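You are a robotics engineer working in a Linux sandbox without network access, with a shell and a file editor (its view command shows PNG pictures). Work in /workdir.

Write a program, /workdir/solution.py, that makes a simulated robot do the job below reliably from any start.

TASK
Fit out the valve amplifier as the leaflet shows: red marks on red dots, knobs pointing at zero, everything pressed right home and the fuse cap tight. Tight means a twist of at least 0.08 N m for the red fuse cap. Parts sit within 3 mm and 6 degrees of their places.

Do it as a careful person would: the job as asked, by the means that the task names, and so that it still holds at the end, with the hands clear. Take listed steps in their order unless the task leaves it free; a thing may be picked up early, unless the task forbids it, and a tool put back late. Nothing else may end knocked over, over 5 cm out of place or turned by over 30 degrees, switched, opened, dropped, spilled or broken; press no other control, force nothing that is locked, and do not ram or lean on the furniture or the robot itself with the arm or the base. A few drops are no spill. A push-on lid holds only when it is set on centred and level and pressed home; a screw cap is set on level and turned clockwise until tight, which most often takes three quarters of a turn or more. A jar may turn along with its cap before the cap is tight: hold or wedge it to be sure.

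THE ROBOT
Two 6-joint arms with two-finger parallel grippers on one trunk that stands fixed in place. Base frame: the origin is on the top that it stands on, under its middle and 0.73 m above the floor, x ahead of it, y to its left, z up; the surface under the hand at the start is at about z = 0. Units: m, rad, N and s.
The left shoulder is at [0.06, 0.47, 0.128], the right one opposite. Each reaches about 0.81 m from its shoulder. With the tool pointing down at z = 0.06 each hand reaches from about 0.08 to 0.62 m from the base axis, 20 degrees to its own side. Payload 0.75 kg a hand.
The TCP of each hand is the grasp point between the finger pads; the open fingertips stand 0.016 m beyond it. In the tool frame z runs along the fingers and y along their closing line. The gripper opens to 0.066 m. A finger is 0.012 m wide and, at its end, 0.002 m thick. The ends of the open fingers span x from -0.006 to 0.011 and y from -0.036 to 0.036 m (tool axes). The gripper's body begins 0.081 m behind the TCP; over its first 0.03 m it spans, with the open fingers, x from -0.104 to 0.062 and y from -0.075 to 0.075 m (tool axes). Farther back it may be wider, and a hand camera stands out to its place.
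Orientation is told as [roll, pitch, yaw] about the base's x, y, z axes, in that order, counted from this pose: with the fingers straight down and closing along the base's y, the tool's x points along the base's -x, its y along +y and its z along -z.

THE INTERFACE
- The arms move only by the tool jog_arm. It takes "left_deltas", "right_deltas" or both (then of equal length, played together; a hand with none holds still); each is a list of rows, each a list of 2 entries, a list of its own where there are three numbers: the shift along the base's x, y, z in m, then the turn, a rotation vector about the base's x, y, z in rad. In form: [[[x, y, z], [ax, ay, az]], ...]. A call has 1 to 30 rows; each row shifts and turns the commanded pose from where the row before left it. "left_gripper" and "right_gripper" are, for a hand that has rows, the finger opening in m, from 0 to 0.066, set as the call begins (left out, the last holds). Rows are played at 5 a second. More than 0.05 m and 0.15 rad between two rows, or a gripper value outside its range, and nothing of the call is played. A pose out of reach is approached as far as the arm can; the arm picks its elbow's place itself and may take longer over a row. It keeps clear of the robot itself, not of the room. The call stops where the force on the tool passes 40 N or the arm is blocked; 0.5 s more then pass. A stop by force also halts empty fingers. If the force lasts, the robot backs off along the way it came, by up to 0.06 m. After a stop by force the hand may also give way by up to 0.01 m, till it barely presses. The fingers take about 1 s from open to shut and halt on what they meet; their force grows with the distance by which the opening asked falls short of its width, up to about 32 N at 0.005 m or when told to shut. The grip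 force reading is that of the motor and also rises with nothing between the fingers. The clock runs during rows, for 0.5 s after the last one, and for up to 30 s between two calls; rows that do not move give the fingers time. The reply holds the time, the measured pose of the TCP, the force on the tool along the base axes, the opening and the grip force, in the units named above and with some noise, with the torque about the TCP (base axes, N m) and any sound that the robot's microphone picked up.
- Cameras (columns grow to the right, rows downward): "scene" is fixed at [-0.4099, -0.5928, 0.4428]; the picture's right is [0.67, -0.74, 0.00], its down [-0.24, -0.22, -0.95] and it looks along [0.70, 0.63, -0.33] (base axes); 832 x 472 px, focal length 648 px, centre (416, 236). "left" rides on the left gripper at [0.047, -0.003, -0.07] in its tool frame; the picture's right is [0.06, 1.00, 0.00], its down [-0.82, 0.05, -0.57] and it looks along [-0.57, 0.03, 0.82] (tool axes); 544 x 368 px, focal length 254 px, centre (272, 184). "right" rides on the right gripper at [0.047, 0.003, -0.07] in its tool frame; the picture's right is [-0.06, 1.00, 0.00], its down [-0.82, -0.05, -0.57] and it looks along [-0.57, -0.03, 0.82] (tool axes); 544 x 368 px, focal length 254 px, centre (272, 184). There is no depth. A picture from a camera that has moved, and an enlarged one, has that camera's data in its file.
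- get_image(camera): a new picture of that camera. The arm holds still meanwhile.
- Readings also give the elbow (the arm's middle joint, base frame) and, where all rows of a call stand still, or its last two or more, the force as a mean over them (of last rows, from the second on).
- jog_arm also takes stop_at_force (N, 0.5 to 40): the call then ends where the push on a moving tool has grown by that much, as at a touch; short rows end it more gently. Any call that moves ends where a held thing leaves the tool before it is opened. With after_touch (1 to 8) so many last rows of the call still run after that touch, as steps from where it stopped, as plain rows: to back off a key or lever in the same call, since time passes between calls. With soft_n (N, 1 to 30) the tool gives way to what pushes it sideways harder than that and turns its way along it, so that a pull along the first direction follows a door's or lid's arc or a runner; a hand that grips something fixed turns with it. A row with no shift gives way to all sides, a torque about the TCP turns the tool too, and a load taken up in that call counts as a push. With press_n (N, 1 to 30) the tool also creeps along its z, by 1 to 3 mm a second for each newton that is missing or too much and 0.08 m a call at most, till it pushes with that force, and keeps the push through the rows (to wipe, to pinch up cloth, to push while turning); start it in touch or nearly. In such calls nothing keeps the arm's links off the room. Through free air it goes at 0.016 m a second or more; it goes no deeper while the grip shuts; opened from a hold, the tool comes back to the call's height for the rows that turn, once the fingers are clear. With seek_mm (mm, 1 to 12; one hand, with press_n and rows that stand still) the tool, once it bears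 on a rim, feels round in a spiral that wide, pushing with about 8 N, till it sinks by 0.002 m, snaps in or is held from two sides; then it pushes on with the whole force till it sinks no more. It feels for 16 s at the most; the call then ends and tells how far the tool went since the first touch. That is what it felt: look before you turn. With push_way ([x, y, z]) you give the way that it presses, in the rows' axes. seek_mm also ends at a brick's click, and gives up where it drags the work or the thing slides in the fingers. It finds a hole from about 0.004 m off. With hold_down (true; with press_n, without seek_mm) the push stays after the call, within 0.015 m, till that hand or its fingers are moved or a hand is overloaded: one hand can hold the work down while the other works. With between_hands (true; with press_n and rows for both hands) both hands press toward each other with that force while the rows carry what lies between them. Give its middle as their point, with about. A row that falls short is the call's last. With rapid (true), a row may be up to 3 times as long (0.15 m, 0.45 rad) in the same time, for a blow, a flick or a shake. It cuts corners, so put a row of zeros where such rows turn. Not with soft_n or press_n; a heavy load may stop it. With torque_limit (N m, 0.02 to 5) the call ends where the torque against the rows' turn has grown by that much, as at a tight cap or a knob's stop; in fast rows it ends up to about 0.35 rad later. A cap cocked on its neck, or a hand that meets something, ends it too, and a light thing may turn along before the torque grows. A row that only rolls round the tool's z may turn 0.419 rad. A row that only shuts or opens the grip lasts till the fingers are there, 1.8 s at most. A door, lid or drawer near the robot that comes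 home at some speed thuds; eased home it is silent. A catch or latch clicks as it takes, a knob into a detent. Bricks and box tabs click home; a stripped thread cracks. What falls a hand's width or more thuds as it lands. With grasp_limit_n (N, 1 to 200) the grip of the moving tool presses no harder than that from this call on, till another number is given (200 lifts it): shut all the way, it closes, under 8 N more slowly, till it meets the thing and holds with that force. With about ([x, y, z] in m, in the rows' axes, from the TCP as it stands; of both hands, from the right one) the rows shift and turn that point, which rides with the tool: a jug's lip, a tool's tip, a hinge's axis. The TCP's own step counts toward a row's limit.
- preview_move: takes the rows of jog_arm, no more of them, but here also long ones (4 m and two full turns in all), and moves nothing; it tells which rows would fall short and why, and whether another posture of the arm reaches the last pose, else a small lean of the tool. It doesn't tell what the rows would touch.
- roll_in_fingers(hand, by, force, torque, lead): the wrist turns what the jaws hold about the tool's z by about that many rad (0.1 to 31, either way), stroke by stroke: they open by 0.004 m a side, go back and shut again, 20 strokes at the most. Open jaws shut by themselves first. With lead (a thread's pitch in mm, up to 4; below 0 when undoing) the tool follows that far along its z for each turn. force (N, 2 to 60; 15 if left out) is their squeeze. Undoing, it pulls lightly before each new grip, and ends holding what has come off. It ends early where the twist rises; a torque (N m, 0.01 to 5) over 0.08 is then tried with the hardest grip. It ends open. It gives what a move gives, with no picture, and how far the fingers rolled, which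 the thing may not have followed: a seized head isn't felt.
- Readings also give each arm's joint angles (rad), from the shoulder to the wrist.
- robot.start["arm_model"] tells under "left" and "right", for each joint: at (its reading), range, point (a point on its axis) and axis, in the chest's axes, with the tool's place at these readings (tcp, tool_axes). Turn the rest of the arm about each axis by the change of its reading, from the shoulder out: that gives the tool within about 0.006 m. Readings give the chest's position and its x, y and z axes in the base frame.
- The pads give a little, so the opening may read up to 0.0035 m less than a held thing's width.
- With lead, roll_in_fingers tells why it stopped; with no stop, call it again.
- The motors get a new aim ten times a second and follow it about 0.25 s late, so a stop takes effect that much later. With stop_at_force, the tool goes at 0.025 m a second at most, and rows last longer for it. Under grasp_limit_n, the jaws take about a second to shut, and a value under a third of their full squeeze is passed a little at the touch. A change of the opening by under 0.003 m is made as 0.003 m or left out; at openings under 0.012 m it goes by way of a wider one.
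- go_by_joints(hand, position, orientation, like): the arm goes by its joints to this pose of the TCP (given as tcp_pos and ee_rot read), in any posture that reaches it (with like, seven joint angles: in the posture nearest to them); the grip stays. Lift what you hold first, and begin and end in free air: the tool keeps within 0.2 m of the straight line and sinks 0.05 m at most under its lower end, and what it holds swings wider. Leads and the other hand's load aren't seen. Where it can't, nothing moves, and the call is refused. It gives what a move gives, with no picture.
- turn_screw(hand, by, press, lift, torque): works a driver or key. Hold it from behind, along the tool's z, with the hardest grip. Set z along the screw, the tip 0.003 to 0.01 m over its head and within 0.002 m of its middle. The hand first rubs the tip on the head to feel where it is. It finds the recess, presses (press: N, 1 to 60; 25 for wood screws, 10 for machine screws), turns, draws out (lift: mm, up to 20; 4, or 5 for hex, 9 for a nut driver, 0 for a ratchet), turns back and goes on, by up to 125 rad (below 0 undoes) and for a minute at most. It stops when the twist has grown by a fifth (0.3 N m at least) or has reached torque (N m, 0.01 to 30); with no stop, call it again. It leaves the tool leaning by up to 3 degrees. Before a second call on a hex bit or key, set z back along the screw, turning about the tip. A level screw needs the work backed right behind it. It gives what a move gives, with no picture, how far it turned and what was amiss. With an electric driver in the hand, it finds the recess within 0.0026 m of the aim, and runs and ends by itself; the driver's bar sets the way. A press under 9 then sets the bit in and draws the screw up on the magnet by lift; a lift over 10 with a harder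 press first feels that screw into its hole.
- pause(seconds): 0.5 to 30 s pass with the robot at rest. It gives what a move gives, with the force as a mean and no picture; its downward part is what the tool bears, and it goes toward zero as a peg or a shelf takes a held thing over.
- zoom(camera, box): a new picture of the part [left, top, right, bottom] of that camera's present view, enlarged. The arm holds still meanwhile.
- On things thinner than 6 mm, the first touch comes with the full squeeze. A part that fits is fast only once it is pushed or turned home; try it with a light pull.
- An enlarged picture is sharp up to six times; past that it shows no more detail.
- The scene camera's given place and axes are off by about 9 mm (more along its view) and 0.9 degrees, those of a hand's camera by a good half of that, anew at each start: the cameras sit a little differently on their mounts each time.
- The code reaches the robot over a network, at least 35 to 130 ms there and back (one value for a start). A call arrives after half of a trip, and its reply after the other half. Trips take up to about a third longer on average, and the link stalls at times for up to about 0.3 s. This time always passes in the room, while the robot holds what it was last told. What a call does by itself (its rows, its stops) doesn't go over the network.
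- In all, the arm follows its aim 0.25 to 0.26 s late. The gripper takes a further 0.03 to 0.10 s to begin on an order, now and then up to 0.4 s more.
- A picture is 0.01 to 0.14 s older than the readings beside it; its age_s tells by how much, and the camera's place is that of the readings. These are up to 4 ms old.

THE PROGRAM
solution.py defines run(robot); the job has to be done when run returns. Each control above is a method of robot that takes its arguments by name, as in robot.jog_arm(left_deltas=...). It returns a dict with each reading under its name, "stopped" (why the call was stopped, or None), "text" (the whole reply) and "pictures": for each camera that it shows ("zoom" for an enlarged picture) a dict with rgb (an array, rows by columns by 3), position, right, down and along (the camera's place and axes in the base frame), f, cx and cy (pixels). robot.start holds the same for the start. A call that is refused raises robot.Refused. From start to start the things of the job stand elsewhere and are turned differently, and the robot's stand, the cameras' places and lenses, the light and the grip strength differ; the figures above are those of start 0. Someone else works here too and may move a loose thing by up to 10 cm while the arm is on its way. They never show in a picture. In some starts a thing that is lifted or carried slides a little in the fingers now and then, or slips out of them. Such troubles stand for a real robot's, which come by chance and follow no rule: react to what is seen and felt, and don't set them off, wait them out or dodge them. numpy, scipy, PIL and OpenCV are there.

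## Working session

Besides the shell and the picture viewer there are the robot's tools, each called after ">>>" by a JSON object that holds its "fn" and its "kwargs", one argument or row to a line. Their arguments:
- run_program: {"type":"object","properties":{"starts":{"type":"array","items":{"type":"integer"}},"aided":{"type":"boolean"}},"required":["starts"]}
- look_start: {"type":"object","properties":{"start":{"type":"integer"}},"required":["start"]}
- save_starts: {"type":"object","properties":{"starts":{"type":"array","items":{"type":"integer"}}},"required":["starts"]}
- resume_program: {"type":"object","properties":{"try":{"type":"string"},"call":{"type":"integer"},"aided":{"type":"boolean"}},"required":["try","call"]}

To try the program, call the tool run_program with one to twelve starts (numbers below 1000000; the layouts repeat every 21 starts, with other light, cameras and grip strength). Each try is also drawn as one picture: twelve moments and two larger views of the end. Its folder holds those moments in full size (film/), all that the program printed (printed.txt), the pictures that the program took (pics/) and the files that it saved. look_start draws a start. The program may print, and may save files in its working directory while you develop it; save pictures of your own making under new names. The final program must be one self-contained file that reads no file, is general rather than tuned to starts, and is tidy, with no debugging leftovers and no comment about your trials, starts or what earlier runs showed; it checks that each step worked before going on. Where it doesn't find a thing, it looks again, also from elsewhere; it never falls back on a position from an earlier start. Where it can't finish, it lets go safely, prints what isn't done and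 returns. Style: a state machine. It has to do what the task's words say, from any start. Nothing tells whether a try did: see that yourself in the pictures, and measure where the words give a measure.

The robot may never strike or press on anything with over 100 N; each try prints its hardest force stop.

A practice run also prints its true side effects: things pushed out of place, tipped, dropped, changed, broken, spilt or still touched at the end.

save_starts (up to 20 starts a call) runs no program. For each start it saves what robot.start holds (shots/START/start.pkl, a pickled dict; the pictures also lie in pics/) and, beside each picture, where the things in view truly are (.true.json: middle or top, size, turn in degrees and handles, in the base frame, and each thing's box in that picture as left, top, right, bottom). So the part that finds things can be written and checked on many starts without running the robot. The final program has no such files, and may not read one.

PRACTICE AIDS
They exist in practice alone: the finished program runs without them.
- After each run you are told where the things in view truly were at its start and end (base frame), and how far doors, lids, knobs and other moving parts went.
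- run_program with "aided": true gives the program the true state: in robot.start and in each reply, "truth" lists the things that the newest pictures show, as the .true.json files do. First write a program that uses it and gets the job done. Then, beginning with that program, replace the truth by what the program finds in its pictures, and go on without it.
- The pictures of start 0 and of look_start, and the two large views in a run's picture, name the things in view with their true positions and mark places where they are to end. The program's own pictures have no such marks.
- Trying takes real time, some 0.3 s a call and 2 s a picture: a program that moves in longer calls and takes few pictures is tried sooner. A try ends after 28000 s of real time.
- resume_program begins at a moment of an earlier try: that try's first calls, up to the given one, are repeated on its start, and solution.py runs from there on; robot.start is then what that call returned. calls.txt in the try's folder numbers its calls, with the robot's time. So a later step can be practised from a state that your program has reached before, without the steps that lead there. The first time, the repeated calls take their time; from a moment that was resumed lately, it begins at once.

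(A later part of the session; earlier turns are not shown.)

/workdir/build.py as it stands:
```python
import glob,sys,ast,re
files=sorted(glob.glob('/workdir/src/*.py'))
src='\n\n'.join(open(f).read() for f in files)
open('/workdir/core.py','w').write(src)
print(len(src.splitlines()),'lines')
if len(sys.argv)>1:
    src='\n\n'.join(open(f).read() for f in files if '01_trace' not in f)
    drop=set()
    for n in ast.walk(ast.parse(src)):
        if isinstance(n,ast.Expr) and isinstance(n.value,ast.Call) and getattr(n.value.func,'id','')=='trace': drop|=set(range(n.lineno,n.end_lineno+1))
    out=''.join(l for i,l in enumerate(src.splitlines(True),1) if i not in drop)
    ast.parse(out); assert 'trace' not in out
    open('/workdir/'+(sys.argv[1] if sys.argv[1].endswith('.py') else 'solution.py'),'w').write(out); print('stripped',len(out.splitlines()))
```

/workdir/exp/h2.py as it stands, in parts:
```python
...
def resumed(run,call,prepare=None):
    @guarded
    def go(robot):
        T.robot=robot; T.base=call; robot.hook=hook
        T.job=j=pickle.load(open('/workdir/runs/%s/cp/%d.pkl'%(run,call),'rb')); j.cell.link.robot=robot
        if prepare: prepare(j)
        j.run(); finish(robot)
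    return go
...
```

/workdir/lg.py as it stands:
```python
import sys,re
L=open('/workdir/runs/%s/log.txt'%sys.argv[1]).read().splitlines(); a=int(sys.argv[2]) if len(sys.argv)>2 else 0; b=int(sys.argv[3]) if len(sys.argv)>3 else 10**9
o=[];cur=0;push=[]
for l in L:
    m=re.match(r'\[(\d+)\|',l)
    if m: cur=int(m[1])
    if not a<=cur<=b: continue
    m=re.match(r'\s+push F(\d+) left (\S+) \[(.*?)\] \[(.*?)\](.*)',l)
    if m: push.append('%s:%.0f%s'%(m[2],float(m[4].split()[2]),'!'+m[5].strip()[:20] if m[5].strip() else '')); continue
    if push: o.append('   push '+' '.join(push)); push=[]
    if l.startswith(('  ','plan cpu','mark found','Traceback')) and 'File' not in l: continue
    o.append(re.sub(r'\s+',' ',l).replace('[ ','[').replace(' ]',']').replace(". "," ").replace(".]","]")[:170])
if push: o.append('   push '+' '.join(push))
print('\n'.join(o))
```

```bash
cd /workdir; cat > solution.py <<'EOF'
import sys; sys.path[:0]=['/workdir','/workdir/exp']
import h2
def prep(j): j.steps=j.steps[:1]
def run(robot): h2.resumed('043_start137',268,prep)(robot)
EOF
ls runs/043_start137/cp | sort -n | tr '\n' ' ' | cut -c1-400; python3 lg.py 043_start137 255 300 | cut -c1-170 | head -30
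```

```text
0.pkl 72.pkl 112.pkl 117.pkl 127.pkl 138.pkl 166.pkl 180.pkl 182.pkl 184.pkl 195.pkl 199.pkl 245.pkl 253.pkl 262.pkl 268.pkl 278.pkl 292.pkl 294.pkl 300.pkl 322.pkl 324.pkl 330.pkl 341.pkl 354.pkl 356.pkl 362.pkl 373.pkl 382.pkl 388.pkl 403.pkl 410.pkl 419.pkl 446.pkl 449.pkl 458.pkl 469.pkl 483.pkl 497.pkl 499.pkl 501.pkl 509.pkl 520.pkl 542.pkl 548.pkl 558.pkl 569.pkl 574.pkl 590.pkl 592.pkl 594
[256|434] last look [49] small valve 0.50 d [-0.3 -0.3 -0.5 -1.3 -2 -0] 
[261|445] drawn force=[-1.1 4.2 0.4] miss=[-0 -0 0]
[262|447] == LOCATE small valve cpu 102
[265|450] MOVED small valve [0.112, 0.283, 0.015] 132.0 93 -> [0.124, 0.26, 0.015] 113.0 91
[265|450] locate [50] valve block 0.71 d [-0.9 -0.8 -0.3 0.1 0.6 0.2] 
[268|455] rival score=0.288
[268|455] locate [51] small valve 0.50 d [-2.6 -6.4 4.6 -19.4 -11.1 -110.6] 
[268|455] mark [52] small valve 0.58 d [-0.2 -0.8 0.1 -0.2 0.9 101.4] mark 0.66 25
[268|455] == TAKE small valve cpu 104
[268|455] grip left cost 11.44 h40 w28 tilt 98 eye [57 -14 -7]
[271|487] last look [53] small valve 0.46 d [0.5 -0.7 -0 -0.1 -0.5 0] 
[275|494] closed 26.9 gap 52 F 28.1 miss [-0.2 0.4 1.3 0.1 -0.1 0.1]
[278|496] swung [54] small valve 0.32 d [-6.1 2.9 4.7 3 3.2 -0.5] (stayed 0.44)
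[278|496] held [55] small valve 0.47 d [-0 -0.3 -0.1 0.6 -0.8 0] (slid 0.31 kept 0.47)
[278|496] == CARRY small valve cpu 132
[278|496] place costs=[8.1 inf 4]
[278|496] == HAND_OVER small valve cpu 132
[282|503] swung [56] small valve 0.41 d [1.4 -0.9 -0.2 -0.5 0.4 -1.7] (stayed 0.37)
[282|503] held [57] small valve 0.40 d [1.3 -0.7 -0.1 -0.3 -0.8 -0] (slid 0.45 kept 0.40)
[285|507] offered [58] small valve 0.46 d [-0 3 -1.2 0.5 -0.5 0] 
[291|523] closed 33.3 gap 44 F 28.1 miss [3.5 -4 9.7 1 0.1 -0.3]
[292|525] SETBACK HAND_OVER Setback the fingers did not close on the small valve | hand_over:3127 hand_over:2486 close_on:2450
[292|525] == RECOVER small valve cpu 133
[294|530] == FIND_CHASSIS small valve cpu 133
[300|536] chassis right 37 [287.4 -48.8 0.2 -0.1 -0.5 179.4] ([0.287, -0.048, 0.048], 180.0)
[300|536] == CHOOSE small valve cpu 133
[300|536] == CARRY small valve cpu 134
[300|536] place costs=[inf inf 4]
[300|536] == HAND_OVER small valve cpu 141
```

>>> {"fn": "resume_program", "kwargs": {
  "try": "043_start137",
  "call": 268,
  "aided": true
}}

```text
start 137: the program ran to its end; ended at 571 s after 68 calls; force stops 0; side effects: none; picture: runs/044_start137/film.png
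truly, at the start (base frame, m): amplifier chassis middle [0.287, -0.048, 0.048], turned 180.0 degrees; ceramic fuse middle [0.226, -0.184, 0.021], turned -53.0 degrees; small valve middle [0.112, 0.283, 0.015], turned 132.0 degrees; small valve middle [0.256, 0.197, 0.05], turned -122.0 degrees; large valve middle [0.416, 0.218, 0.018], turned 109.0 degrees; blue can capacitor middle [0.379, 0.34, 0.017], turned 48.0 degrees; red fuse cap middle [0.238, -0.282, 0.011], turned -165.0 degrees; small cream knob middle [0.192, 0.138, 0.01], turned 36.0 degrees; valve guard middle [0.376, -0.271, 0.032], turned 135.0 degrees; beech valve block middle [0.29, 0.229, 0.011], turned -92.0 degrees; beech fuse block middle [0.226, -0.184, 0.008], turned -53.0 degrees; leaflet middle [0.584, 0.02, 0.133], turned -90.0 degrees; green dotted key middle [0.365, -0.398, 0.009], turned -89.0 degrees; purple dotted key middle [0.365, -0.452, 0.009], turned -90.0 degrees
truly, at the end (base frame, m): amplifier chassis middle [0.287, -0.048, 0.048], turned 180.0 degrees; ceramic fuse middle [0.226, -0.184, 0.021], turned -53.0 degrees; small valve middle [0.343, -0.073, 0.08], turned 179.0 degrees; small valve middle [0.391, -0.074, 0.08], turned -180.0 degrees; large valve middle [0.416, 0.218, 0.018], turned 109.0 degrees; blue can capacitor middle [0.379, 0.34, 0.017], turned 48.0 degrees; red fuse cap middle [0.238, -0.282, 0.011], turned -165.0 degrees; small cream knob middle [0.192, 0.138, 0.01], turned 36.0 degrees; valve guard middle [0.376, -0.271, 0.032], turned 135.0 degrees; black key middle [0.22, -0.445, 0.015], turned -89.0 degrees; black key middle [0.22, -0.5, 0.015], turned -92.0 degrees; purple dotted key middle [0.365, -0.452, 0.009], turned -90.0 degrees; black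 key middle [0.22, -0.555, 0.015], turned -86.0 degrees; green dotted key middle [0.365, -0.398, 0.009], turned -89.0 degrees; orange dotted key middle [0.365, -0.506, 0.009], turned -91.0 degrees; blue dotted key middle [0.365, -0.56, 0.009], turned -89.0 degrees
```

```bash
cd /workdir; python3 lg.py 044_start137 0 400 | cut -c1-170 | head -50; python3 build.py x; wc solution.py; sed -n 1,560p solution.py
```

```text
[268|455] == TAKE small valve cpu 1
[268|455] grip left cost 11.44 h40 w28 tilt 98 eye [57 -14 -7]
[271|488] last look [1] small valve 0.45 d [0.5 -0.5 0.1 -0.2 -0.4 0] 
[275|496] closed 26.9 gap 52 F 27.8 miss [-0.2 -0.5 1.1 0.3 0.2 0.4]
[278|498] swung [2] small valve 0.41 d [-0.4 0.3 0.5 0.4 -0.7 -4] (stayed 0.43)
[278|498] held [3] small valve 0.46 d [0.1 0.1 0.1 -0.1 -0.7 -0] (slid 0.48 kept 0.46)
[278|498] == CARRY small valve cpu 33
[278|498] place costs=[8.1 inf 5.6]
[278|498] == HAND_OVER small valve cpu 33
[282|505] swung [4] small valve 0.40 d [2.7 -0.8 -1.2 -2 -7.9 0.8] (stayed 0.41)
[282|505] held [5] small valve 0.38 d [1.3 -0.4 -0.3 -0.4 -0.5 0.1] (slid 0.34 kept 0.38)
[285|509] offered [6] small valve 0.55 d [-0.4 2.9 0 0.8 1.8 -0] 
[289|516] closed 27.2 gap 44 F 28.6 miss [-1.9 1.2 0.6 -0.2 -0.2 0]
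[292|521] held [7] small valve 0.58 d [0.6 -0.9 0.9 0 0.1 -0] (slid 0.59 kept 0.58)
[292|521] == CARRY small valve cpu 35
[292|521] place costs=[inf 1.1 inf]
[292|521] == BRING small valve cpu 35
[297|528] held [8] small valve 0.55 d [-0 -0.1 0.1 0 -0 -0.1] (slid 0.59 kept 0.55)
[304|534] measure [9, 10] small valve 0.53 d [-0.2 -0 -0 -0 0.4 6.2] marks [20, 27] ERR [-2 -1.3 32.3 -0.2 0.5 6.1] TRUE [-48 0 1] yaw 0 tilt 1
[305|537] == ALIGN small valve cpu 36
[309|541] measure [11, 12] small valve 0.53 d [0.2 0.1 0 0.1 -0.3 -0.3] marks [17, 28] ERR [0 -0.4 4.5 0.2 -0.3 -0.6] TRUE [-0 -1 21] yaw -1 tilt 0
[309|541] == PRESS small valve cpu 36
   push 21.1:2 18.6:3 16.5:3 15.0:2 13.5:5 13.3:5 12.3:9 9.2:8 8.3:12 7.8:14 7.2:17 7.0:21 6.5:22
[323|556] !! snap
   push 2.7:23!snap 2.7:26
[325|559] == RELEASE small valve cpu 36
[327|563] == CHECK small valve cpu 36
[329|563] inspect [13, 14] small valve 0.63 d [0 0.2 0.6 0.4 -0.8 -0.7] marks [19, 27] ERR [-0.1 -0.1 0.2 0.7 -0.9 -0.7] TRUE [-0 -1 1] yaw -1 tilt 1
[329|563] DONE small valve legs 2 snapped True presses 0 tries 0 TRUE [-0 -1 1] yaw -1 tilt 1
[329|563] == CHOOSE cpu 37
[329|563] == FINISH cpu 37
[333|570] PRINT All parts are fitted.
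[336|570] END cpu 37 rss 540
3249 lines
stripped 3213
  3213  18739 155918 solution.py
"""Fits out the valve amplifier: valves, capacitor, fuse, fuse cap, knobs and guard.

Units are m, rad, N and s unless a name or a comment says otherwise. A pose is a 4 x 4 matrix.
"""
import copy
import itertools
from contextlib import suppress
from dataclasses import dataclass, field, replace
from enum import Enum, auto
from functools import cache, cached_property, partial

import cv2
import numpy as np
from scipy.optimize import least_squares, linear_sum_assignment
from scipy.spatial import ConvexHull
from scipy.spatial.distance import cdist
from scipy.spatial.transform import Rotation

MM = 0.001
DEG = np.pi / 180
UP = np.array([0.0, 0.0, 1.0])


class Setback(Exception):
    """A step did not work; the message says how that showed."""


class NoWay(Setback):
    """An arm has not moved, since there is no free way to its goal."""


class Slid(Setback):
    """A part is still held, but in another way than was planned for."""


class Missing(Setback):
    """It is not known where a thing is, or what is round it."""

    def __init__(self, kind, how="has to be looked for"):
        super().__init__(f"the {kind.name} {how}")


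# ------------------------------------------------------------------------------------------------
# Geometry
# ------------------------------------------------------------------------------------------------

def shift(vector):
    """The pose(s) that move by a vector."""
    vector = np.asarray(vector, float)
    pose = np.zeros(vector.shape[:-1] + (4, 4)) + np.eye(4)
    pose[..., :3, 3] = vector
    return pose


def turn(axis, angle):
    """The pose(s) that turn about the axis 'x', 'y' or 'z'."""
    angle = np.asarray(angle, float)
    i, j = {"x": (1, 2), "y": (2, 0), "z": (0, 1)}[axis]
    pose = np.zeros(angle.shape + (4, 4)) + np.eye(4)
    pose[..., i, i] = pose[..., j, j] = np.cos(angle)
    pose[..., j, i] = np.sin(angle)
    pose[..., i, j] = -np.sin(angle)
    return pose


def motion(vector):
    """The pose for six numbers: a shift, then a rotation vector."""
    pose = shift(vector[:3])
    pose[:3, :3] = cv2.Rodrigues(np.array(vector[3:6], float))[0]
    return pose


def rotation_vector(pose):
    return Rotation.from_matrix(pose[..., :3, :3]).as_rotvec()


def numbers(pose):
    """The six numbers of a pose; undoes motion()."""
    return np.concatenate([pose[..., :3, 3], rotation_vector(pose)], -1)


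def inverse(pose):
    return np.linalg.inv(pose)


def moved(pose, points):
    """Points (n x 3) given in the frame of the pose(s), told in the frame outside."""
    return np.asarray(points, float) @ np.swapaxes(pose[..., :3, :3], -1, -2) + pose[..., None, :3, 3]


def place(pose, point=(0, 0, 0)):
    """One point given in the frame of the pose(s), told in the frame outside."""
    return pose[..., :3, :3] @ np.asarray(point, float) + pose[..., :3, 3]


def on_table(x, y, yaw, z=0.0):
    return shift(np.stack(np.broadcast_arrays(x, y, z), -1)) @ turn("z", yaw)


def heading(pose):
    """The direction of a pose's x axis, seen from above."""
    return np.arctan2(pose[..., 1, 0], pose[..., 0, 0])


def flattened(pose):
    return on_table(pose[0, 3], pose[1, 3], heading(pose))


def lean(pose):
    """The angle between a pose's z axis and the upright."""
    return np.arccos(np.clip(pose[..., 2, 2], -1, 1))


def upright(pose):
    return lean(pose) < 12 * DEG


def wrapped(angle):
    return (angle + np.pi) % (2 * np.pi) - np.pi


def length(vectors):
    return np.linalg.norm(vectors, axis=-1)


def unit(vectors):
    return vectors / (length(vectors)[..., None] + 1e-15)


def along(vector):
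    """The matrix that keeps of any vector the part along this one."""
    return np.outer(vector, vector) / (vector @ vector)


def grid(*axes):
    """All combinations of the values, one array for each list of values."""
    return [values.ravel() for values in np.meshgrid(*axes, indexing="ij")]


def circle(count):
    return np.arange(count) * 2 * np.pi / count


def lathe(profile, x=0.0, y=0.0, sides=32):
    """The corners of a round body; the profile lists heights and radii."""
    return [[x + r * np.cos(a), y + r * np.sin(a), z] for z, r in profile for a in circle(sides)]


def brick(xs, ys, zs):
    return list(itertools.product(xs, ys, zs))


def between(first, last, count):
    """Poses from the first to the last along a straight line, both included."""
    share = np.linspace(0, 1, count)[:, None]
    poses = shift(place(first) + share * (place(last) - place(first)))
    swing = rotation_vector(last @ inverse(first))
    poses[:, :3, :3] = Rotation.from_rotvec(share * swing).as_matrix() @ first[:3, :3]
    return poses


def pointing(azimuth, tilt, roll):
    """Tool orientation(s): the fingers lean from straight down toward the azimuth, then roll."""
    return turn("z", azimuth) @ turn("y", np.pi - np.asarray(tilt)) @ turn("z", roll)


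# ------------------------------------------------------------------------------------------------
# Kinematics of one arm. The six joints: waist, shoulder, elbow, forearm roll, wrist, tool roll.
# ------------------------------------------------------------------------------------------------

SIDES = {"left": 1, "right": -1}
SHOULDER = np.array([0.06, 0.47, 0.128])
UPPER_ARM = np.array([0.0596, 0.0, 0.3])
FOREARM = 0.3
HAND = 0.1998
# The ranges that are used: short of the stops, of the robot's body and of the singular postures.
JOINT_LOW = np.array([-1.33, -1.2, 0.36, -3.02, 0.15, -3.02])
JOINT_HIGH = np.array([1.33, 1.2, 2.9, 3.02, 2.16, 3.02])


def shoulder_of(side):
    return SHOULDER * [1, side, 1]


def link_poses(side, joints):
    """The frames after each of the six joints, and the tool's."""
    joints = np.moveaxis(np.asarray(joints, float), -1, 0)
    waist = shift(shoulder_of(side)) @ turn("z", joints[0])
    upper_arm = waist @ turn("y", joints[1])
    elbow = upper_arm @ shift(UPPER_ARM) @ turn("y", joints[2])
    forearm = elbow @ shift(UP * FOREARM) @ turn("z", joints[3])
    wrist = forearm @ turn("y", joints[4])
    hand = wrist @ turn("z", joints[5])
    return waist, upper_arm, elbow, forearm, wrist, hand, hand @ shift(UP * HAND)


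def tool_pose(side, joints):
    return link_poses(side, joints)[-1]


def solve_joints(side, tool, bend=1):
    """The joints for tool pose(s), NaN where out of reach; bend is the sign of the wrist's angle."""
    wrist = place(tool, -UP * HAND) - shoulder_of(side)
    waist = np.arctan2(wrist[..., 1], wrist[..., 0])
    upper, crook = length(UPPER_ARM), np.arctan2(UPPER_ARM[0], UPPER_ARM[2])
    cosine = (length(wrist) ** 2 - upper ** 2 - FOREARM ** 2) / (2 * upper * FOREARM)
    fold = np.arccos(np.clip(cosine, -1, 1))
    shoulder = (np.arctan2(length(wrist[..., :2]), wrist[..., 2]) - crook
                - np.arctan2(FOREARM * np.sin(fold), upper + FOREARM * np.cos(fold)))
    rest = turn("y", -shoulder - fold - crook) @ turn("z", -waist) @ tool
    joints = np.stack([waist, shoulder, fold + crook,
                       np.arctan2(bend * rest[..., 1, 2], bend * rest[..., 0, 2]),
                       bend * lean(rest),
                       np.arctan2(bend * rest[..., 2, 1], -bend * rest[..., 2, 0])], -1)
    return np.where(np.abs(cosine)[..., None] <= 1, joints, np.nan)


def jacobian(side, joints, point):
    """How a point on the hand moves (rows 0 to 2) and turns (rows 3 to 5) with each joint."""
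    frames = link_poses(side, joints)
    columns = []
    for frame, index in zip(frames, (2, 1, 1, 2, 1, 2)):
        axis = frame[..., :3, index]
        columns.append(np.concatenate([np.cross(axis, point - place(frame)), axis], -1))
    return np.stack(columns, -1)


# ------------------------------------------------------------------------------------------------
# One arm with its gripper and camera. The joints are soft and stick, so every move leads the
# motors' aim by the sag and the friction, and exact moves are corrected on the readings.
# ------------------------------------------------------------------------------------------------

WIDE_OPEN, EMPTY_GAP = 0.066, 0.7 * MM
STAND_OFF = 0.06
STICKING = np.array([4.0, 9.0, 7.5, 3.0, 3.5, 5.0]) * 1e-3
COMPLIANCE = np.array([6.5, 5.0, 5.0, 8.0, 10.0, 60.0]) * 1e-3
SAG_PER_LEVER = np.array([[0, 25, 0, 0, 0, 0], [0, 32, 37, 0, 0, 0], [0, 0, 0, 88, 60, 0]]) * 1e-3
ROW_SHIFT, ROW_TURN, ROWS_PER_CALL = 0.046, 0.138, 30
IDLE_FORCE, BEARING_FORCE, MOST_FORCE = 4.0, 17.0, 34.0
STILL_ROW = [[0.0, 0.0, 0.0], [0.0, 0.0, 0.0]]


def camera_pose(picture):
    left, _, right = np.linalg.svd(np.array([picture[key] for key in ("right", "down", "along")]).T)
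    pose = shift(picture["position"])
    pose[:3, :3] = left @ right
    return pose


class Link:
    """The robot's controls, with the newest readings and the count of parts heard to snap home."""

    def __init__(self, robot):
        self.robot = robot
        self.readings = robot.start
        self.snaps = 0

    def call(self, control, **arguments):
        try:
            reply = getattr(self.robot, control)(**arguments)
        except self.robot.Refused as refusal:
            raise Setback(f"{control} was refused: {refusal}") from refusal
        if "left_tcp_pos" in reply:
            self.readings = reply
        self.snaps += ("snap" in str(reply.get("heard"))) - ("pop" in str(reply.get("heard")))
        return reply


class Arm:
    def __init__(self, link, name):
        self.link, self.name, self.side = link, name, SIDES[name]
        self.offsets = np.zeros(6)
        self.lead = np.zeros(6)
        self.gap = WIDE_OPEN
        self.held = self.grip = None
        self.refused = []
        picture = link.robot.start["pictures"][name]
        self.mount = self.given_mount = inverse(self.read_pose()) @ camera_pose(picture)
        self.size = np.array(picture["rgb"].shape[1::-1])
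        self.focal = picture["f"]

    # Readings

    def reading(self, key):
        return np.array(self.link.readings[f"{self.name}_{key}"], float)

    def read_pose(self):
        pose = shift(self.reading("tcp_pos"))
        pose[:3, :3] = Rotation.from_euler("xyz", self.reading("ee_rot")).as_matrix()
        return pose @ turn("y", np.pi)

    def read_joints(self):
        """The motors' angles; the tool's pose gives them with more digits than their own reading."""
        rough = self.reading("joint angles")[[0, 1, 3, 4, 5, 6]] * [-self.side, 1, 1, -self.side, 1, -self.side]
        fine = solve_joints(self.side, self.read_pose(), 1 if rough[4] >= 0 else -1)
        return fine if np.all(np.abs(fine - rough) < 0.01) else rough

    @property
    def joints(self):
        return self.read_joints() + self.offsets

    @property
    def tool(self):
        return tool_pose(self.side, self.joints)

    @property
    def opening(self):
        return float(self.reading("opening"))

    # What it holds

    def carried(self):
        """The held thing, with its pose brought up to date."""
        self.held.pose = self.tool @ inverse(self.grip.pose)
        return self.held

    @property
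    def load(self):
        """The held thing as balls in the tool's frame, with some room for it to swing."""
        if self.held is None:
            return None
        centres, radii = placed_balls(inverse(self.grip.pose), self.held.kind.balls)
        return np.column_stack([centres, radii + 0.1 * length(centres)])

    def has_lost_hold(self):
        return bool(self.held) and (self.grip.lost or self.opening < max(self.grip.width - 0.012, EMPTY_GAP))

    # Reach

    def solve(self, tools, margin=0.0):
        """The joints for tool pose(s), NaN where out of reach or within the margin of a limit."""
        joints = solve_joints(self.side, tools)
        return np.where(self.leeway(joints)[..., None] >= margin, joints, np.nan)

    def leeway(self, joints):
        """How far the joints are from their limits and from postures that the robot has refused.

        An elbow that is nearly straight gains little reach by turning, so its leeway counts less.
        A refused posture is not chosen again, but the arm can still leave it.
        """
        motors = joints - self.offsets
        return np.min([np.minimum((motors - JOINT_LOW) * [1, 1, 0.3, 1, 1, 1], JOINT_HIGH - motors).min(-1),
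                       *(np.maximum(length(joints - posture) - 0.15, -0.01) for posture in self.refused)], 0)

    def within_range(self, joints):
        return np.clip(joints, JOINT_LOW + self.offsets + [0.1, 0.1, 0.25, 0.1, 0.1, 0.1], JOINT_HIGH + self.offsets - 0.1)

    # Motion

    def sag(self, joints):
        frames = link_poses(self.side, joints)
        masses = place(frames[2]), place(frames[3]), place(frames[5], UP * HAND / 2)
        return -sum(per_lever * jacobian(self.side, joints, point)[..., 2, :]
                    for per_lever, point in zip(SAG_PER_LEVER, masses))

    def aim_for(self, joints, lead):
        return tool_pose(self.side, joints - self.offsets - self.sag(joints) + lead)

    def leads_for(self, path):
        """By how much the aim has to lead the joints along a path, against their friction."""
        leads = [self.lead]
        for step in np.diff(path, axis=0):
            leads.append(np.clip(leads[-1] + 4 * step, -STICKING, STICKING))
        return np.array(leads)

    def plan_rows(self, path, pace):
        """Rows that run through the joint path, easing in and out, and the aim's lead at their end."""
        path = np.vstack([self.joints, path])
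        steps = np.maximum(1, np.ceil(np.abs(np.diff(path, axis=0)).max(1) / 0.02)).astype(int)
        dense = np.vstack([np.linspace(a, b, n, endpoint=False) for a, b, n in zip(path, path[1:], steps)]
                          + [path[-1]])
        leads = self.leads_for(dense)
        aims = self.aim_for(dense, leads)
        effort = np.maximum(length(np.diff(place(aims), axis=0)) / ROW_SHIFT,
                            length(rotation_vector(aims[1:] @ inverse(aims[:-1]))) / ROW_TURN)
        effort = np.maximum(effort, np.abs(np.diff(dense, axis=0)).max(1) / 0.25)
        progress = np.concatenate([[0], np.cumsum(effort + 1e-9)])
        speeds = np.ones(int(progress[-1] / pace + 2.0))
        speeds[[0, -1]] = 0.5
        marks = np.concatenate([[0], np.cumsum(speeds)]) * progress[-1] / speeds.sum()
        table = np.hstack([dense, leads])
        samples = np.array([np.interp(marks, progress, column) for column in table.T]).T
        return self.rows_through(self.aim_for(samples[:, :6], samples[:, 6:])), leads[-1]

    @staticmethod
    def rows_through(aims):
        shifts = np.diff(place(aims), axis=0)
        turns = rotation_vector(aims[1:] @ inverse(aims[:-1]))
        return [[a.tolist(), b.tolist()] for a, b in zip(shifts, turns)]

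    def jog(self, rows, gap=None, **options):
        if gap is not None:
            self.gap = float(np.clip(gap, 0, WIDE_OPEN))
            options[f"{self.name}_gripper"] = self.gap
        reply = self.link.call("jog_arm", **{f"{self.name}_deltas": rows}, **options)
        if self.held and "left the tool" in str(reply["stopped"]):
            self.grip.lost = True
        return reply

    def can_follow(self, path):
        """Whether the robot's own check lets the whole path through."""
        rows, _ = self.plan_rows(path, 1.0)
        merged = []
        for chunk in np.array_split(np.array(rows), min(len(rows), ROWS_PER_CALL)):
            swing = np.eye(4)
            for vector in chunk[:, 1]:
                swing = motion([0, 0, 0, *vector]) @ swing
            merged.append([chunk[:, 0].sum(0).tolist(), rotation_vector(swing).tolist()])
        reply = self.link.call("preview_move", **{f"{self.name}_deltas": merged})
        return "fall short" not in reply["text"]

    def play(self, rows, gap=None):
        """Plays rows in free air; a stop or a row that falls short is a setback."""
        for first in range(0, len(rows), ROWS_PER_CALL):
            reply = self.jog(rows[first:first + ROWS_PER_CALL], gap)
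            if reply["stopped"] or "out of reach" in reply["text"]:
                self.lead = np.zeros(6)
                self.refused += [] if reply["stopped"] else [self.joints]
                raise Setback(f"the {self.name} arm was held up: {reply['stopped'] or 'out of reach'}")

    def follow(self, path, pace=1.0, gap=None):
        rows, self.lead = self.plan_rows(path, pace)
        self.play(rows, gap)

    def reach(self, tools):
        """The joints for tool pose(s) that have to be in reach."""
        joints = self.solve(tools, margin=-0.012)
        if not np.isfinite(joints).all():
            raise Setback(f"the {self.name} arm cannot reach that far")
        return joints

    def line(self, tool, pace=0.25, gap=None):
        """Takes the tool along a straight line."""
        self.follow(self.reach(between(self.tool, tool, 8)[1:]), pace, gap)

    def back_off(self, way, distance=STAND_OFF):
        """Takes the tool that way, as far as is in reach."""
        joints = self.solve(shift(np.linspace(0, distance, 9)[1:, None] * way) @ self.tool, margin=-0.012)
        path = list(itertools.takewhile(lambda posture: np.isfinite(posture[0]), joints))
        if path:
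            self.follow(path, 0.2)

    def rates(self, joints, way):
        """How fast the joints turn (rad/m) while the tool goes that way."""
        return np.linalg.solve(jacobian(self.side, joints, place(tool_pose(self.side, joints))), [*way, 0, 0, 0])

    def lead_along(self, joints, way):
        """The lead that keeps the joints going while the tool goes that way."""
        return STICKING * np.clip(self.rates(joints, way) / 0.3, -1, 1)

    def settle(self, target, onward, points=((0, 0, 0),), tolerance=0.7 * MM, tries=4):
        """Brings points of the tool's frame to where the target pose puts them.

        Each try backs off a little and comes in again the way that the tool is to go on, so the
        joints stick alike each time and the error that was read can be taken off. A tool that bears
        on something stays where it is.
        """
        goal = self.reach(target)
        sweep = np.outer([-2, -2, -0.8, 0.1, 0.7, 1, 1], np.where(self.rates(goal, onward) < 0, -STICKING, STICKING))
        for _ in range(tries):
            misses = moved(self.tool, points) - moved(target, points)
            if length(misses - 0.6 * np.outer(misses @ onward, onward)).max() < tolerance:
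                break
            if -self.reading("wrist_force") @ onward > BEARING_FORCE:
                return self.relax(onward)
            start, aims = self.aim_for(self.joints, self.lead), self.aim_for(goal, sweep)
            self.lead = sweep[-1]
            self.play(self.rows_through(np.concatenate([between(start, aims[0], 3)[:-1], aims])))

    def push(self, way, distance, point, limit):
        """Takes the tool straight along the way; the point, in its frame, is where it may meet something.

        Where it is held up, the aim is led by as much as the soft joints give under a force along
        the way alone, till something snaps home or the force has grown by limit(distance left).
        Returns the distance left.
        """
        target, left = shift(way * distance) @ self.tool, distance
        aim, force, felt, snaps = self.aim_for(self.joints, self.lead), 0.0, [], self.link.snaps
        while left > 0.6 * MM:
            pose = shift(-way * max(left - 2.5 * MM, 0)) @ target
            goal = self.reach(pose)
            torques = jacobian(self.side, goal, place(pose, point))[:3].T @ way * force
            aim, last = self.aim_for(goal, self.lead_along(goal, way) + COMPLIANCE * torques), aim
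            reply = self.jog(self.rows_through(between(last, aim, 3)))
            left, before = (place(target, point) - place(self.tool, point)) @ way, left
            felt.append(-self.reading("wrist_force") @ way)
            if reply["stopped"]:
                self.lead = np.zeros(6)
                return left
            if before - left < MM:
                most = min(np.clip(min(felt[:2]), -IDLE_FORCE, IDLE_FORCE) + limit(left), MOST_FORCE)
                if self.link.snaps > snaps or felt[-1] > most or force > limit(left) + 6:
                    break
                force += 2.5
            elif before - left > 4 * MM:
                force = max(force - 2.5, 0.0)
        self.lead = solve_joints(self.side, aim) - self.read_joints() + self.sag(self.joints)
        self.relax(way)
        return left

    def relax(self, way):
        """Takes the force off after a push."""
        lead = self.lead_along(self.joints, way) / 2
        self.jog(self.rows_through(between(self.aim_for(self.joints, self.lead), self.aim_for(self.joints, lead), 4)))
        self.lead = lead

    def seek(self, way, reach_mm):
        """Feels round, pushing along the way, till what the hand holds sinks into its hole; returns how far it sank."""
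        before = place(self.tool)
        self.jog([STILL_ROW] * 3, press_n=10, seek_mm=reach_mm, push_way=way.tolist())
        self.lead = np.zeros(6)
        return (place(self.tool) - before) @ way

    def set_gap(self, gap, **options):
        return self.jog([STILL_ROW] * 4, gap, **options)

    # Camera

    def look(self, points=None, margin=0.0):
        """A picture, enlarged round the points if there are any."""
        if points is None:
            return View(self.link.call("get_image", camera=self.name)["pictures"][self.name], self)
        local = moved(inverse(self.tool @ self.mount), points)
        depth = np.maximum(local[:, 2:], 0.02)
        pixels = self.size / 2 + self.focal * local[:, :2] / depth
        room = self.focal * margin / depth
        low = np.clip((pixels - room).min(0), 0, self.size)
        high = np.clip((pixels + room).max(0), 0, self.size)
        share = np.clip(((high - low) / self.size).max(), 1 / 5, 1)
        if share > 0.9:
            return self.look()
        half = self.size * share / 2
        middle = np.clip((low + high) / 2, half, self.size - half)
        box = np.round([*(middle - half), *(middle + half)]).astype(int).tolist()
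        return View(self.link.call("zoom", camera=self.name, box=box)["pictures"]["zoom"], self)


# ------------------------------------------------------------------------------------------------
# Free space. The robot is a set of balls, everything else a set of boxes and cylinders.
# ------------------------------------------------------------------------------------------------

# Balls as x, y, z and radius in the tool's frame; a finger's y counts from its pad.
FINGER_BALLS = MM * np.array([
    [-1.5, 1, 14, 2.5], [6.5, 1, 14, 2.5], [-2, 2.5, 6, 4], [7, 2.5, 6, 4], [-5, 5.5, -5, 6], [9, 5.5, -5, 6],
    [-9, 9.5, -18, 9], [12, 9.5, -18, 9], [-13, 13, -33, 12], [15, 13, -33, 12],
    [-16, 17, -50, 14], [18, 17, -50, 14], [0, 20, -64, 16]])
HAND_BALLS = MM * np.array(
    [[x, y, -99, 22] for x in (-7, 9) for y in (-58, -30, 0, 30, 58)]
    + [[-93, y, -98, 15] for y in (-14, 14)]
    + [[51, 0, -73, 12], [35, 0, -80, 12], [-45, 0, -115, 24], [-82, -14, -123, 30], [-82, 14, -123, 30],
       [0, 0, -135, 36], [0, 0, -170, 42], [0, 0, -205, 50]])
FOREARM_BALLS = MM * np.array([[0, 0, z, 38] for z in (0, 50, 100, 150, 200, 250)])
UPPER_ARM_BALLS = MM * np.array([[0, 0, 300, 40]])


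@dataclass
class Solid:
    """A box about the middle of its pose or, if round, a cylinder along its z."""
    pose: np.ndarray
    half: tuple
```

```bash
cd /workdir; grep -n '^# ---' -A1 solution.py | grep -v '^--' | grep -v -- '-----' | grep -v -- '-$' | cut -c1-120; cat build.py
```

```text
44-# Geometry
168-# Kinematics of one arm. The six joints: waist, shoulder, elbow, forearm roll, wrist, tool roll.
229-# One arm with its gripper and camera. The joints are soft and stick, so every move leads the
539-# Free space. The robot is a set of balls, everything else a set of boxes and cylinders.
712-# Pictures
812-# The chassis. Its frame lies on the table under its middle, x along it and y toward its back.
984-# What the things look like. Each is a set of convex pieces, sizes in mm. A part's frame has z up
1092-# Fitting a shape's outlines to the edges in pictures
1255-# The kinds of things, how they rest and how they are held
1498-# Where to look from, and finding out how the arms and cameras truly sit
1560-# Fitting things at rest and things in a hand
1681-# Finding things anywhere on the table: spots of the right colour and size, then fits of the shape
1832-# The work cell: both arms and what is known about the things round them
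2030-# Planning a part's way home. Where no one grip suits both ends, the part goes from hand to hand,
2284-# Looking closely, taking and setting down
2569-# Fitting a part to the chassis. One hand holds it, and both cameras see it with the chassis.
2831-# Screwing the fuse cap tight: strokes of the wrist round it
2931-# The job as a state machine. Each state does one thing, checks it, and names the next state.
import glob,sys,ast,re
files=sorted(glob.glob('/workdir/src/*.py'))
src='\n\n'.join(open(f).read() for f in files)
open('/workdir/core.py','w').write(src)
print(len(src.splitlines()),'lines')
if len(sys.argv)>1:
    src='\n\n'.join(open(f).read() for f in files if '01_trace' not in f)
    drop=set()
    for n in ast.walk(ast.parse(src)):
        if isinstance(n,ast.Expr) and isinstance(n.value,ast.Call) and getattr(n.value.func,'id','')=='trace': drop|=set(range(n.lineno,n.end_lineno+1))
    out=''.join(l for i,l in enumerate(src.splitlines(True),1) if i not in drop)
    ast.parse(out); assert 'trace' not in out
    open('/workdir/'+(sys.argv[1] if sys.argv[1].endswith('.py') else 'solution.py'),'w').write(out); print('stripped',len(out.splitlines()))
```

```bash
cd /workdir; cat src/84_inserting.py src/86_screwing.py
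```

```text
# ------------------------------------------------------------------------------------------------
# Fitting a part to the chassis. One hand holds it, and both cameras see it with the chassis.
# ------------------------------------------------------------------------------------------------

HOVER = 4 * MM
RIM_FORCE, LIGHT_PULL = 12.0, 10.0
# A part is past the rim when no more than this share of its way is left.
PAST_RIM = 0.75
# Where to aim each time that a part has stopped on the rim: a valve is turned, the rest step aside.
TWISTS = turn("z", DEG * np.array([0, 0, 4, -4, 8, -8]))
SIDESTEPS = shift(1.4 * MM * np.array([[0, 0, 0], [0, 0, 0], [1, 0, 0], [-1, 0, 0], [0, 1, 0], [0, -1, 0]]))


class Insertion:
    """The chassis has one pose that suits the holding arm, with what is left of its errors, and one as it is watched."""

    def __init__(self, cell, arm, home):
        self.cell, self.arm, self.home = cell, arm, home
        self.watcher, self.thing, self.kind = cell.other(arm), arm.held, arm.held.kind
        self.chassis = self.watched = cell.chassis
        self.nudges = TWISTS if self.kind in PLUG_INS else SIDESTEPS
        self.near_spots = SPOT_PLACES[np.argsort(length(SPOT_PLACES - place(home)))[:30]]
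        self.snaps = cell.link.snaps
        self.tries = self.looks = self.seatings = self.presses = 0
        self.easy_twists = []

    @property
    def snapped(self):
        return self.cell.link.snaps > self.snaps

    @property
    def down(self):
        return -self.chassis[:3, 2]

    @property
    def floor(self):
        """The height below which the part is hidden in the chassis."""
        return place(self.chassis @ self.home)[2] + (self.kind.depth if self.kind is FUSE else -MM)

    @property
    def feet(self):
        """The part's lowest points in the tool's frame."""
        return moved(inverse(self.arm.grip.pose), self.kind.tips)

    @property
    def reckoned(self):
        """The held part's pose in the frame of its home, by the arm's readings."""
        return inverse(self.chassis @ self.home) @ self.arm.carried().pose

    @property
    def height(self):
        return self.reckoned[2, 3]

    @property
    def deep(self):
        """Whether the held part is past the rim; the cap is turned on from there."""
        return self.height < (self.kind.depth + 2 * MM if self.kind is CAP else PAST_RIM * self.kind.depth)

    @property
    def at_its_place(self):
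        """Whether the part is still held, and so low over its place that it may have caught there."""
        return (self.arm.held is self.thing and self.height < self.kind.depth + HOVER
                and length(place(self.reckoned)[:2]) < 0.015)

    def tool_at(self, height):
        return self.chassis @ shift(UP * height) @ self.home @ self.nudges[self.tries] @ self.arm.grip.pose

    def miss(self, pose):
        """How far aside the tips are, for a pose in the frame of the home."""
        return length((moved(pose, self.kind.tips) - self.kind.tips)[:, :2]).max()

    # Looking

    def watch(self):
        """Brings the other camera to where it sees the part's place, clear of the holding hand's way.

        It looks from another side than the holding hand's camera does. One of the two should see the
        red mark of a valve, and a knob shows only between the fingers.
        """
        cell, arm = self.cell, self.arm
        tools = np.array([self.tool_at(self.kind.depth), self.tool_at(0), self.tool_at(0) @ shift(-UP * STAND_OFF)])
        stops = [arm_solids(arm, joints) for joints in (*arm.solve(tools, -0.2), arm.joints) if np.isfinite(joints[0])]
        home = self.chassis @ self.home
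        points = moved(home, self.kind.balls[:, :3] * [1, 1, 0] + UP * (self.kind.depth + HOVER))
        points = np.unique(points.round(3), axis=0)
        joints, far, tilt, azimuth = vantages(self.watcher, place(home, UP * 0.02), [0.2, 0.25, 0.31, 0.38, 0.45],
                                              DEG * np.array([35, 45, 55, 65]), circle(24), circle(8))
        part = cell.sees(self.watcher, joints, points, self.thing, stops[0]).mean(1)
        marks = cell.sees(self.watcher, joints, moved(self.chassis, self.near_spots + UP * 2 * MM), more=stops[0]).mean(1)
        ways, sight = pointing(azimuth, tilt, 0)[:, :3, 2], unit(place(home) - place(tools[0], CAMERA_ON_TOOL))
        costs = 3 * far + 1.5 * np.abs(tilt - 55 * DEG) + 5 * np.maximum(ways @ sight - 0.65, 0)
        costs += 12 * np.maximum(0.4 - marks, 0) - marks - 3 * part
        if self.kind in PLUG_INS:
            facing = ways @ home[:3, 1]
            costs += 3 * np.clip(0.35 - np.maximum(facing, sight @ home[:3, 1]), 0, 0.4) - 0.35 * facing
        if self.kind in KNOBS:
            costs += 1.5 * (ways @ tools[0, :3, 1] / np.sin(tilt)) ** 4
        cell.go_to_best(self.watcher, joints, costs + 0.05 * travel(self.watcher.joints, joints), sum(stops, []))

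    def picture(self, arm):
        """A view of the part and its place, and the same with all parts left out."""
        points = np.vstack([moved(self.chassis, [*self.near_spots, place(self.home)]), moved(self.thing.pose, self.kind.balls[:, :3])])
        view = arm.look(points, 0.008)
        if arm is self.watcher:
            fingers = finger_corners(self.arm.tool, self.arm.opening)
            ranges = [length(corners[:4].mean(0) - place(view.pose)) for corners in fingers]
            view.blot([corners for corners, far in zip(fingers, ranges) if far < min(ranges) + 0.7 * self.arm.opening])
        return view, view.without([body for thing in {self.thing, *self.cell.fitted} for body in thing.bodies])

    def chassis_in(self, view, expected):
        """The chassis as a view shows it, or None."""
        chassis, seen = track_chassis(view, expected, CALIBRATED, (5 * MM, 3 * MM, 2 * MM, MM))
        trace("marks", count=len(seen))
        marked = len(seen) >= 7
        if self.kind in (FUSE, CAP):
            holder = (chassis if marked else expected) @ shift([*FUSE_HOLDER, PLATE])
            fit = find_holder(view, holder, 3 * MM if marked else 8 * MM)
            trace("holder", view=view, fit=fit, thing=Thing(Kind("holder", HOLDER_SHAPE, [], [], ()), holder))
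            if fit.score >= (FAIR_FIT if marked else PLAIN_FIT):
                return fit.pose @ shift([*-FUSE_HOLDER, -PLATE])
        return chassis if marked else None

    def look(self):
        """Finds the chassis anew.

        Returns the holding hand's view; the other's, if that shows the chassis, placed to suit the
        holding arm; and by how much that may be misplaced.
        """
        (own, own_bare), (side, side_bare) = self.picture(self.arm), self.picture(self.watcher)
        chassis, watched = self.chassis_in(own_bare, self.chassis), self.chassis_in(side_bare, self.watched)
        if chassis is None and watched is None:
            raise Setback("the chassis is not where it was")
        self.cell.set_chassis(watched if chassis is None else chassis)
        play = np.zeros((3, 3))
        if chassis is None:
            chassis = watched @ inverse(self.watched) @ self.chassis
            across = np.eye(3) - along(place(self.thing.pose) - place(side.pose))
            change, sight = glimpse_chassis(own_bare, chassis)
            trace("glimpse", shift=sight is not None and (change / MM).round(1))
            chassis = shift(change) @ chassis
            play = ARM_ERROR * across if sight is None else ARM_ERROR * along(sight) + VIEW_ERROR * across
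        self.chassis = chassis
        if watched is None:
            return own, [], play
        self.watched = watched
        return own, [side.taken_from(chassis @ inverse(watched) @ side.pose)], play

    def measure(self, widely=False):
        """Finds the held part and the chassis anew; returns the part's pose in the frame of its home."""
        if self.arm.has_lost_hold():
            raise Setback(f"the {self.kind.name} slipped out of the fingers")
        self.arm.carried()
        own, sides, play = self.look()
        # The holding arm creeps between the pictures.
        sides = [view.taken_from(own.tool @ inverse(self.arm.tool) @ view.pose) for view in sides]
        self.thing.pose = own.tool @ inverse(self.arm.grip.pose)
        fit_part = partial(fit_held, [own, *sides], self.thing, self.arm.grip, floor=self.floor, play=play)
        fit = fit_part(WIDE_REACHES[not widely:], starts=likely_errors(self.kind)[:None if widely else 1])
        if self.kind in KNOBS:
            fit = unless_beaten(fit_part(WIDE_REACHES[2:], slack=0.3), fit)
        trace("measure", views=[own, *(view.taken_from(shift(fit.drift) @ view.pose) for view in sides)], thing=self.thing, fit=fit, error=inverse(shift(fit.drift) @ self.chassis @ self.home) @ fit.pose, arm=self.arm, chassis=shift(fit.drift) @ self.chassis)
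        if fit.score < 0.8 * GOOD_FIT:
            raise Setback(f"the {self.kind.name} does not show where the fingers should hold it")
        self.arm.grip.pose, self.chassis = inverse(fit.pose) @ own.tool, shift(fit.drift) @ self.chassis
        return self.reckoned

    def inspect(self):
        """The pose of the released part in the frame of its home, or None if it does not show there."""
        own, sides, play = self.look()
        home, views = self.chassis @ self.home, sides if play.any() else [own, *sides]
        aside = 1.5 * MM if len(views) > 1 else 0.4 * MM
        doubt = [aside, aside, 5 * MM, 0.02, 0.02, 0.1 if self.kind.shape.marks else 0.005]
        fit = best_fit(fit_outlines(views, self.kind.shape.pieces, home, home, doubt, (3 * MM, 1.5 * MM, MM), self.floor,
                                    shift(UP * height) @ home) for height in np.arange(0, self.kind.depth, 4 * MM))
        trace("inspect", views=views, thing=self.thing, fit=fit, error=inverse(home) @ fit.pose, chassis=self.chassis)
        return inverse(home) @ fit.pose if fit.score >= 0.8 * GOOD_FIT else None

    # Moving

    def arrive(self):
        """Brings the part high over its place, then down to where it is seen well."""
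        cell, arm = self.cell, self.arm
        cell.park(self.watcher)
        low = self.kind.depth + self.kind.headroom
        hovers = np.array([self.tool_at(height) for height in np.linspace(low, max(low, 0.11), 9)])
        joints = arm.solve(hovers, 0.02)
        steady = np.cumprod(np.abs(np.diff(joints, axis=0)).max(1) < 0.25).sum()
        cell.go(arm, arm.reach(hovers[steady]))
        check_hold(cell, arm)
        self.watch()
        self.look()
        arm.line(self.tool_at(low), 0.2)
        self.measure(widely=True)
        arm.line(self.tool_at(low - 5 * MM), 0.15)

    def align(self):
        """Brings the part's tips just over its place."""
        height = self.kind.depth + HOVER
        for attempt in range(4):
            self.arm.line(self.tool_at(height), 0.12)
            self.arm.settle(self.tool_at(height), self.down, self.feet)
            error = inverse(self.nudges[self.tries]) @ self.measure(widely=attempt == 0)
            if self.miss(error) < MM and lean(error) < 1.5 * DEG and abs(heading(error)) < 1.5 * DEG:
                return
        if self.miss(error) > 2.2 * MM or lean(error) > 4 * DEG:
            raise Setback(f"the {self.kind.name} does not come to rest over its place")

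    def push(self):
        """Pushes the part down, gently as long as it may be on the rim; returns whether it is past the rim."""
        def past_rim(left):
            return left + self.kind.stop < PAST_RIM * self.kind.depth

        return past_rim(self.arm.push(self.down, self.height - self.kind.stop, self.feet.mean(0),
                                      lambda left: min(self.kind.push, np.inf if past_rim(left) else RIM_FORCE)))

    def press(self):
        """Pushes the part in, feeling for the way if it stops on the rim; returns whether it went in."""
        if not self.push() and not self.snapped and self.kind is not FUSE:
            sunk = self.arm.seek(self.down, 3)
            if sunk > (1 - PAST_RIM) * self.kind.depth and self.miss(self.reckoned) < 5 * MM and not self.snapped:
                self.push()
        if self.snapped or not self.deep:
            return self.snapped
        if self.kind in (FUSE, CAP):
            # The fingers hide what the holder does not, so the look can only tell that the chassis has stayed.
            self.look()
        else:
            self.measure(widely=True)
        return self.deep and self.miss(self.reckoned) < 3.5 * MM and lean(self.reckoned) < 10 * DEG

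    def draw_out(self):
        """Draws the part up with a light pull; returns False if it holds fast."""
        way_out = max(self.kind.depth - self.height, 0) + HOVER
        left = self.arm.push(-self.down, way_out, self.feet.mean(0), lambda _: LIGHT_PULL)
        if left > HOVER / 2 and (self.deep or self.snapped):
            return False
        self.arm.back_off(-self.down, 2 * HOVER)
        return True

    def try_anew(self):
        self.tries = (self.tries + 1) % len(self.nudges)
        if self.tries == 0:
            raise Setback(f"the {self.kind.name} does not go into its place")
        check_hold(self.cell, self.arm)
        self.measure(widely=True)

    def press_home(self, height):
        """Presses with the fingertips on the top of the released part, which stands that high."""
        cell, home, presses = self.cell, self.chassis @ self.home, presses_for(self.kind)
        costs = np.array([hold_costs(cell, arm, self.thing, home[None], presses, 0.02, 35 * DEG)[0] + (arm is self.watcher)
                          + 0.3 * travel(arm.joints, np.nan_to_num(arm.solve(home @ [press.pose for press in presses])))
                          for arm in cell.arms])
        if not np.isfinite(costs.min()):
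            raise Setback(f"no hand can press on the {self.kind.name}")
        which, index = np.unravel_index(cell.varied(costs).argmin(), costs.shape)
        arm, press = cell.arms[which], presses[index]
        cell.park(cell.other(arm))
        cell.go(arm, arm.reach(shift(UP * (height + 0.02)) @ home @ press.pose), press.gap)
        above = shift(UP * (height + HOVER)) @ home @ press.pose
        arm.line(above, 0.12)
        arm.settle(above, self.down, FINGERTIP)
        arm.push(self.down, height + HOVER + 5 * MM, FINGERTIP.mean(0), lambda _: MOST_FORCE)
        arm.back_off(UP)
        arm.set_gap(WIDE_OPEN)
        self.presses += 1
# ------------------------------------------------------------------------------------------------
# Screwing the fuse cap tight: strokes of the wrist round it
# ------------------------------------------------------------------------------------------------

TIGHT_TWIST = 0.08
MOST_TURN = 8 * np.pi
CAP_GAP, CAP_ON_RIM, OVER_CAP = 0.032, 4.3 * MM, 0.04
TWIST_ROW, TWIST_ROWS, SINK_PER_ROW = 0.12, 3, 0.1 * MM


def longest_stroke(cell, arm, cap):
    """The joints for a long clockwise stroke round the cap, with the fingers leaning as little as can be."""
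    hold, best = CAP.holds[0], []
    for tilt in DEG * np.array([0, 6, -6, 12, -12, 18, -18, 25, -25]):
        tools = (cap.pose @ shift(UP * (hold.height + 2) * MM) @ pointing(np.arange(4 * np.pi, 0, -TWIST_ROW), tilt, 0)
                 @ shift(-UP * hold.back * MM))
        joints, over = arm.solve(tools, 0.025), arm.solve(shift(UP * OVER_CAP) @ tools)
        free = (arm_clearance(arm, np.nan_to_num(joints), cell.furniture(cap), CAP_GAP) > MM) & np.isfinite(joints + over)[:, 0]
        joined = free[1:] & free[:-1] & (np.abs(np.diff(joints, axis=0)).max(1) < 2 * TWIST_ROW)
        best = max([best, *np.split(joints, np.flatnonzero(~joined) + 1)], key=len)
        if len(best) * TWIST_ROW > 1.8:
            break
    return best


def come_to_cap(cell, cap, height):
    """Puts the fingers round the cap, which stands that high over its home; returns the arm and its stroke."""
    arm = max(cell.arms, key=lambda arm: len(longest_stroke(cell, arm, cap)))
    cell.park(cell.other(arm))
    for looked in (False, True):
        path = longest_stroke(cell, arm, cap)
        if len(path) <= 2 * TWIST_ROWS:
            raise Setback("no hand can get at the fuse cap")
        if not looked:
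            cell.go(arm, arm.reach(shift(UP * OVER_CAP) @ tool_pose(arm.side, path[0])), CAP_GAP + 0.012)
            cap.pose = shift(-UP * height) @ last_look(arm, Thing(CAP, shift(UP * height) @ cap.pose))
    arm.line(tool_pose(arm.side, path[0]), 0.15)
    return arm, path


def grip_cap(arm, tool):
    arm.settle(tool, -UP)
    arm.set_gap(0.0)
    if abs(arm.opening - CAP.holds[0].width * MM) > 4 * MM:
        raise Setback("the fuse cap is not between the fingers")


def seat_cap(cell, cap, height):
    """Takes the cap that has stopped on the holder's rim, and feels with it for the way down."""
    arm, path = come_to_cap(cell, cap, height)
    grip_cap(arm, shift(UP * (height - 3 * MM)) @ tool_pose(arm.side, path[0]))
    arm.seek(-UP, 5)
    arm.set_gap(CAP_GAP)
    arm.back_off(UP)


def read_twist(arm):
    """The twist against a clockwise turn, the wrist's friction included; the mean of some readings."""
    twists = [-arm.reading("moment") @ arm.tool[:3, 2]]
    for _ in range(2):
        arm.link.call("pause", seconds=0.5)
        twists.append(-arm.reading("moment") @ arm.tool[:3, 2])
    return np.mean(twists)


def stroke(arm, path, easy):
    """Turns the gripped cap along the joint path; returns the rows played, and whether it came tight.

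    easy collects the twists of the free turning. The stroke also ends where the hand is pushed aside.
    """
    leads, planned = arm.leads_for(path), place(tool_pose(arm.side, path))
    planned += place(arm.tool) - planned[0]
    aims = shift(-np.outer(np.arange(len(path)), UP * SINK_PER_ROW)) @ arm.aim_for(path, leads)
    for played in range(TWIST_ROWS, len(path), TWIST_ROWS):
        reply = arm.jog(arm.rows_through(aims[played - TWIST_ROWS:played + 1]))
        twist, miss = read_twist(arm), place(arm.tool) - planned[played]
        tight = len(easy) > 1 and twist > np.median(easy) + TIGHT_TWIST
        trace("twist", roll=played * TWIST_ROW, twist=twist, aside=length(miss[:2]) / MM, sunk=-miss[2] / MM, resists=tight)
        if tight or reply["stopped"] or length(miss[:2]) > 4 * MM:
            break
        easy.append(twist)
    arm.lead = leads[played]
    arm.jog([[(UP * max(played * SINK_PER_ROW + miss[2], 0)).tolist(), STILL_ROW[1]]])
    return played, tight


def screw_tight(cell, cap, height, easy):
    """Screws on the cap that stands on its holder, till it is tight at once under a new grip as well."""
    arm, path = come_to_cap(cell, cap, height)
    was_tight, total = False, 0
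    while total * TWIST_ROW < MOST_TURN:
        grip_cap(arm, tool_pose(arm.side, path[0]))
        played, tight = stroke(arm, path, easy)
        arm.set_gap(CAP_GAP)
        if was_tight and tight and played <= 2 * TWIST_ROWS:
            return arm.back_off(UP)
        arm.follow(path[played::-1])
        was_tight, total = tight, total + played
    raise Setback("the fuse cap does not come tight")
```

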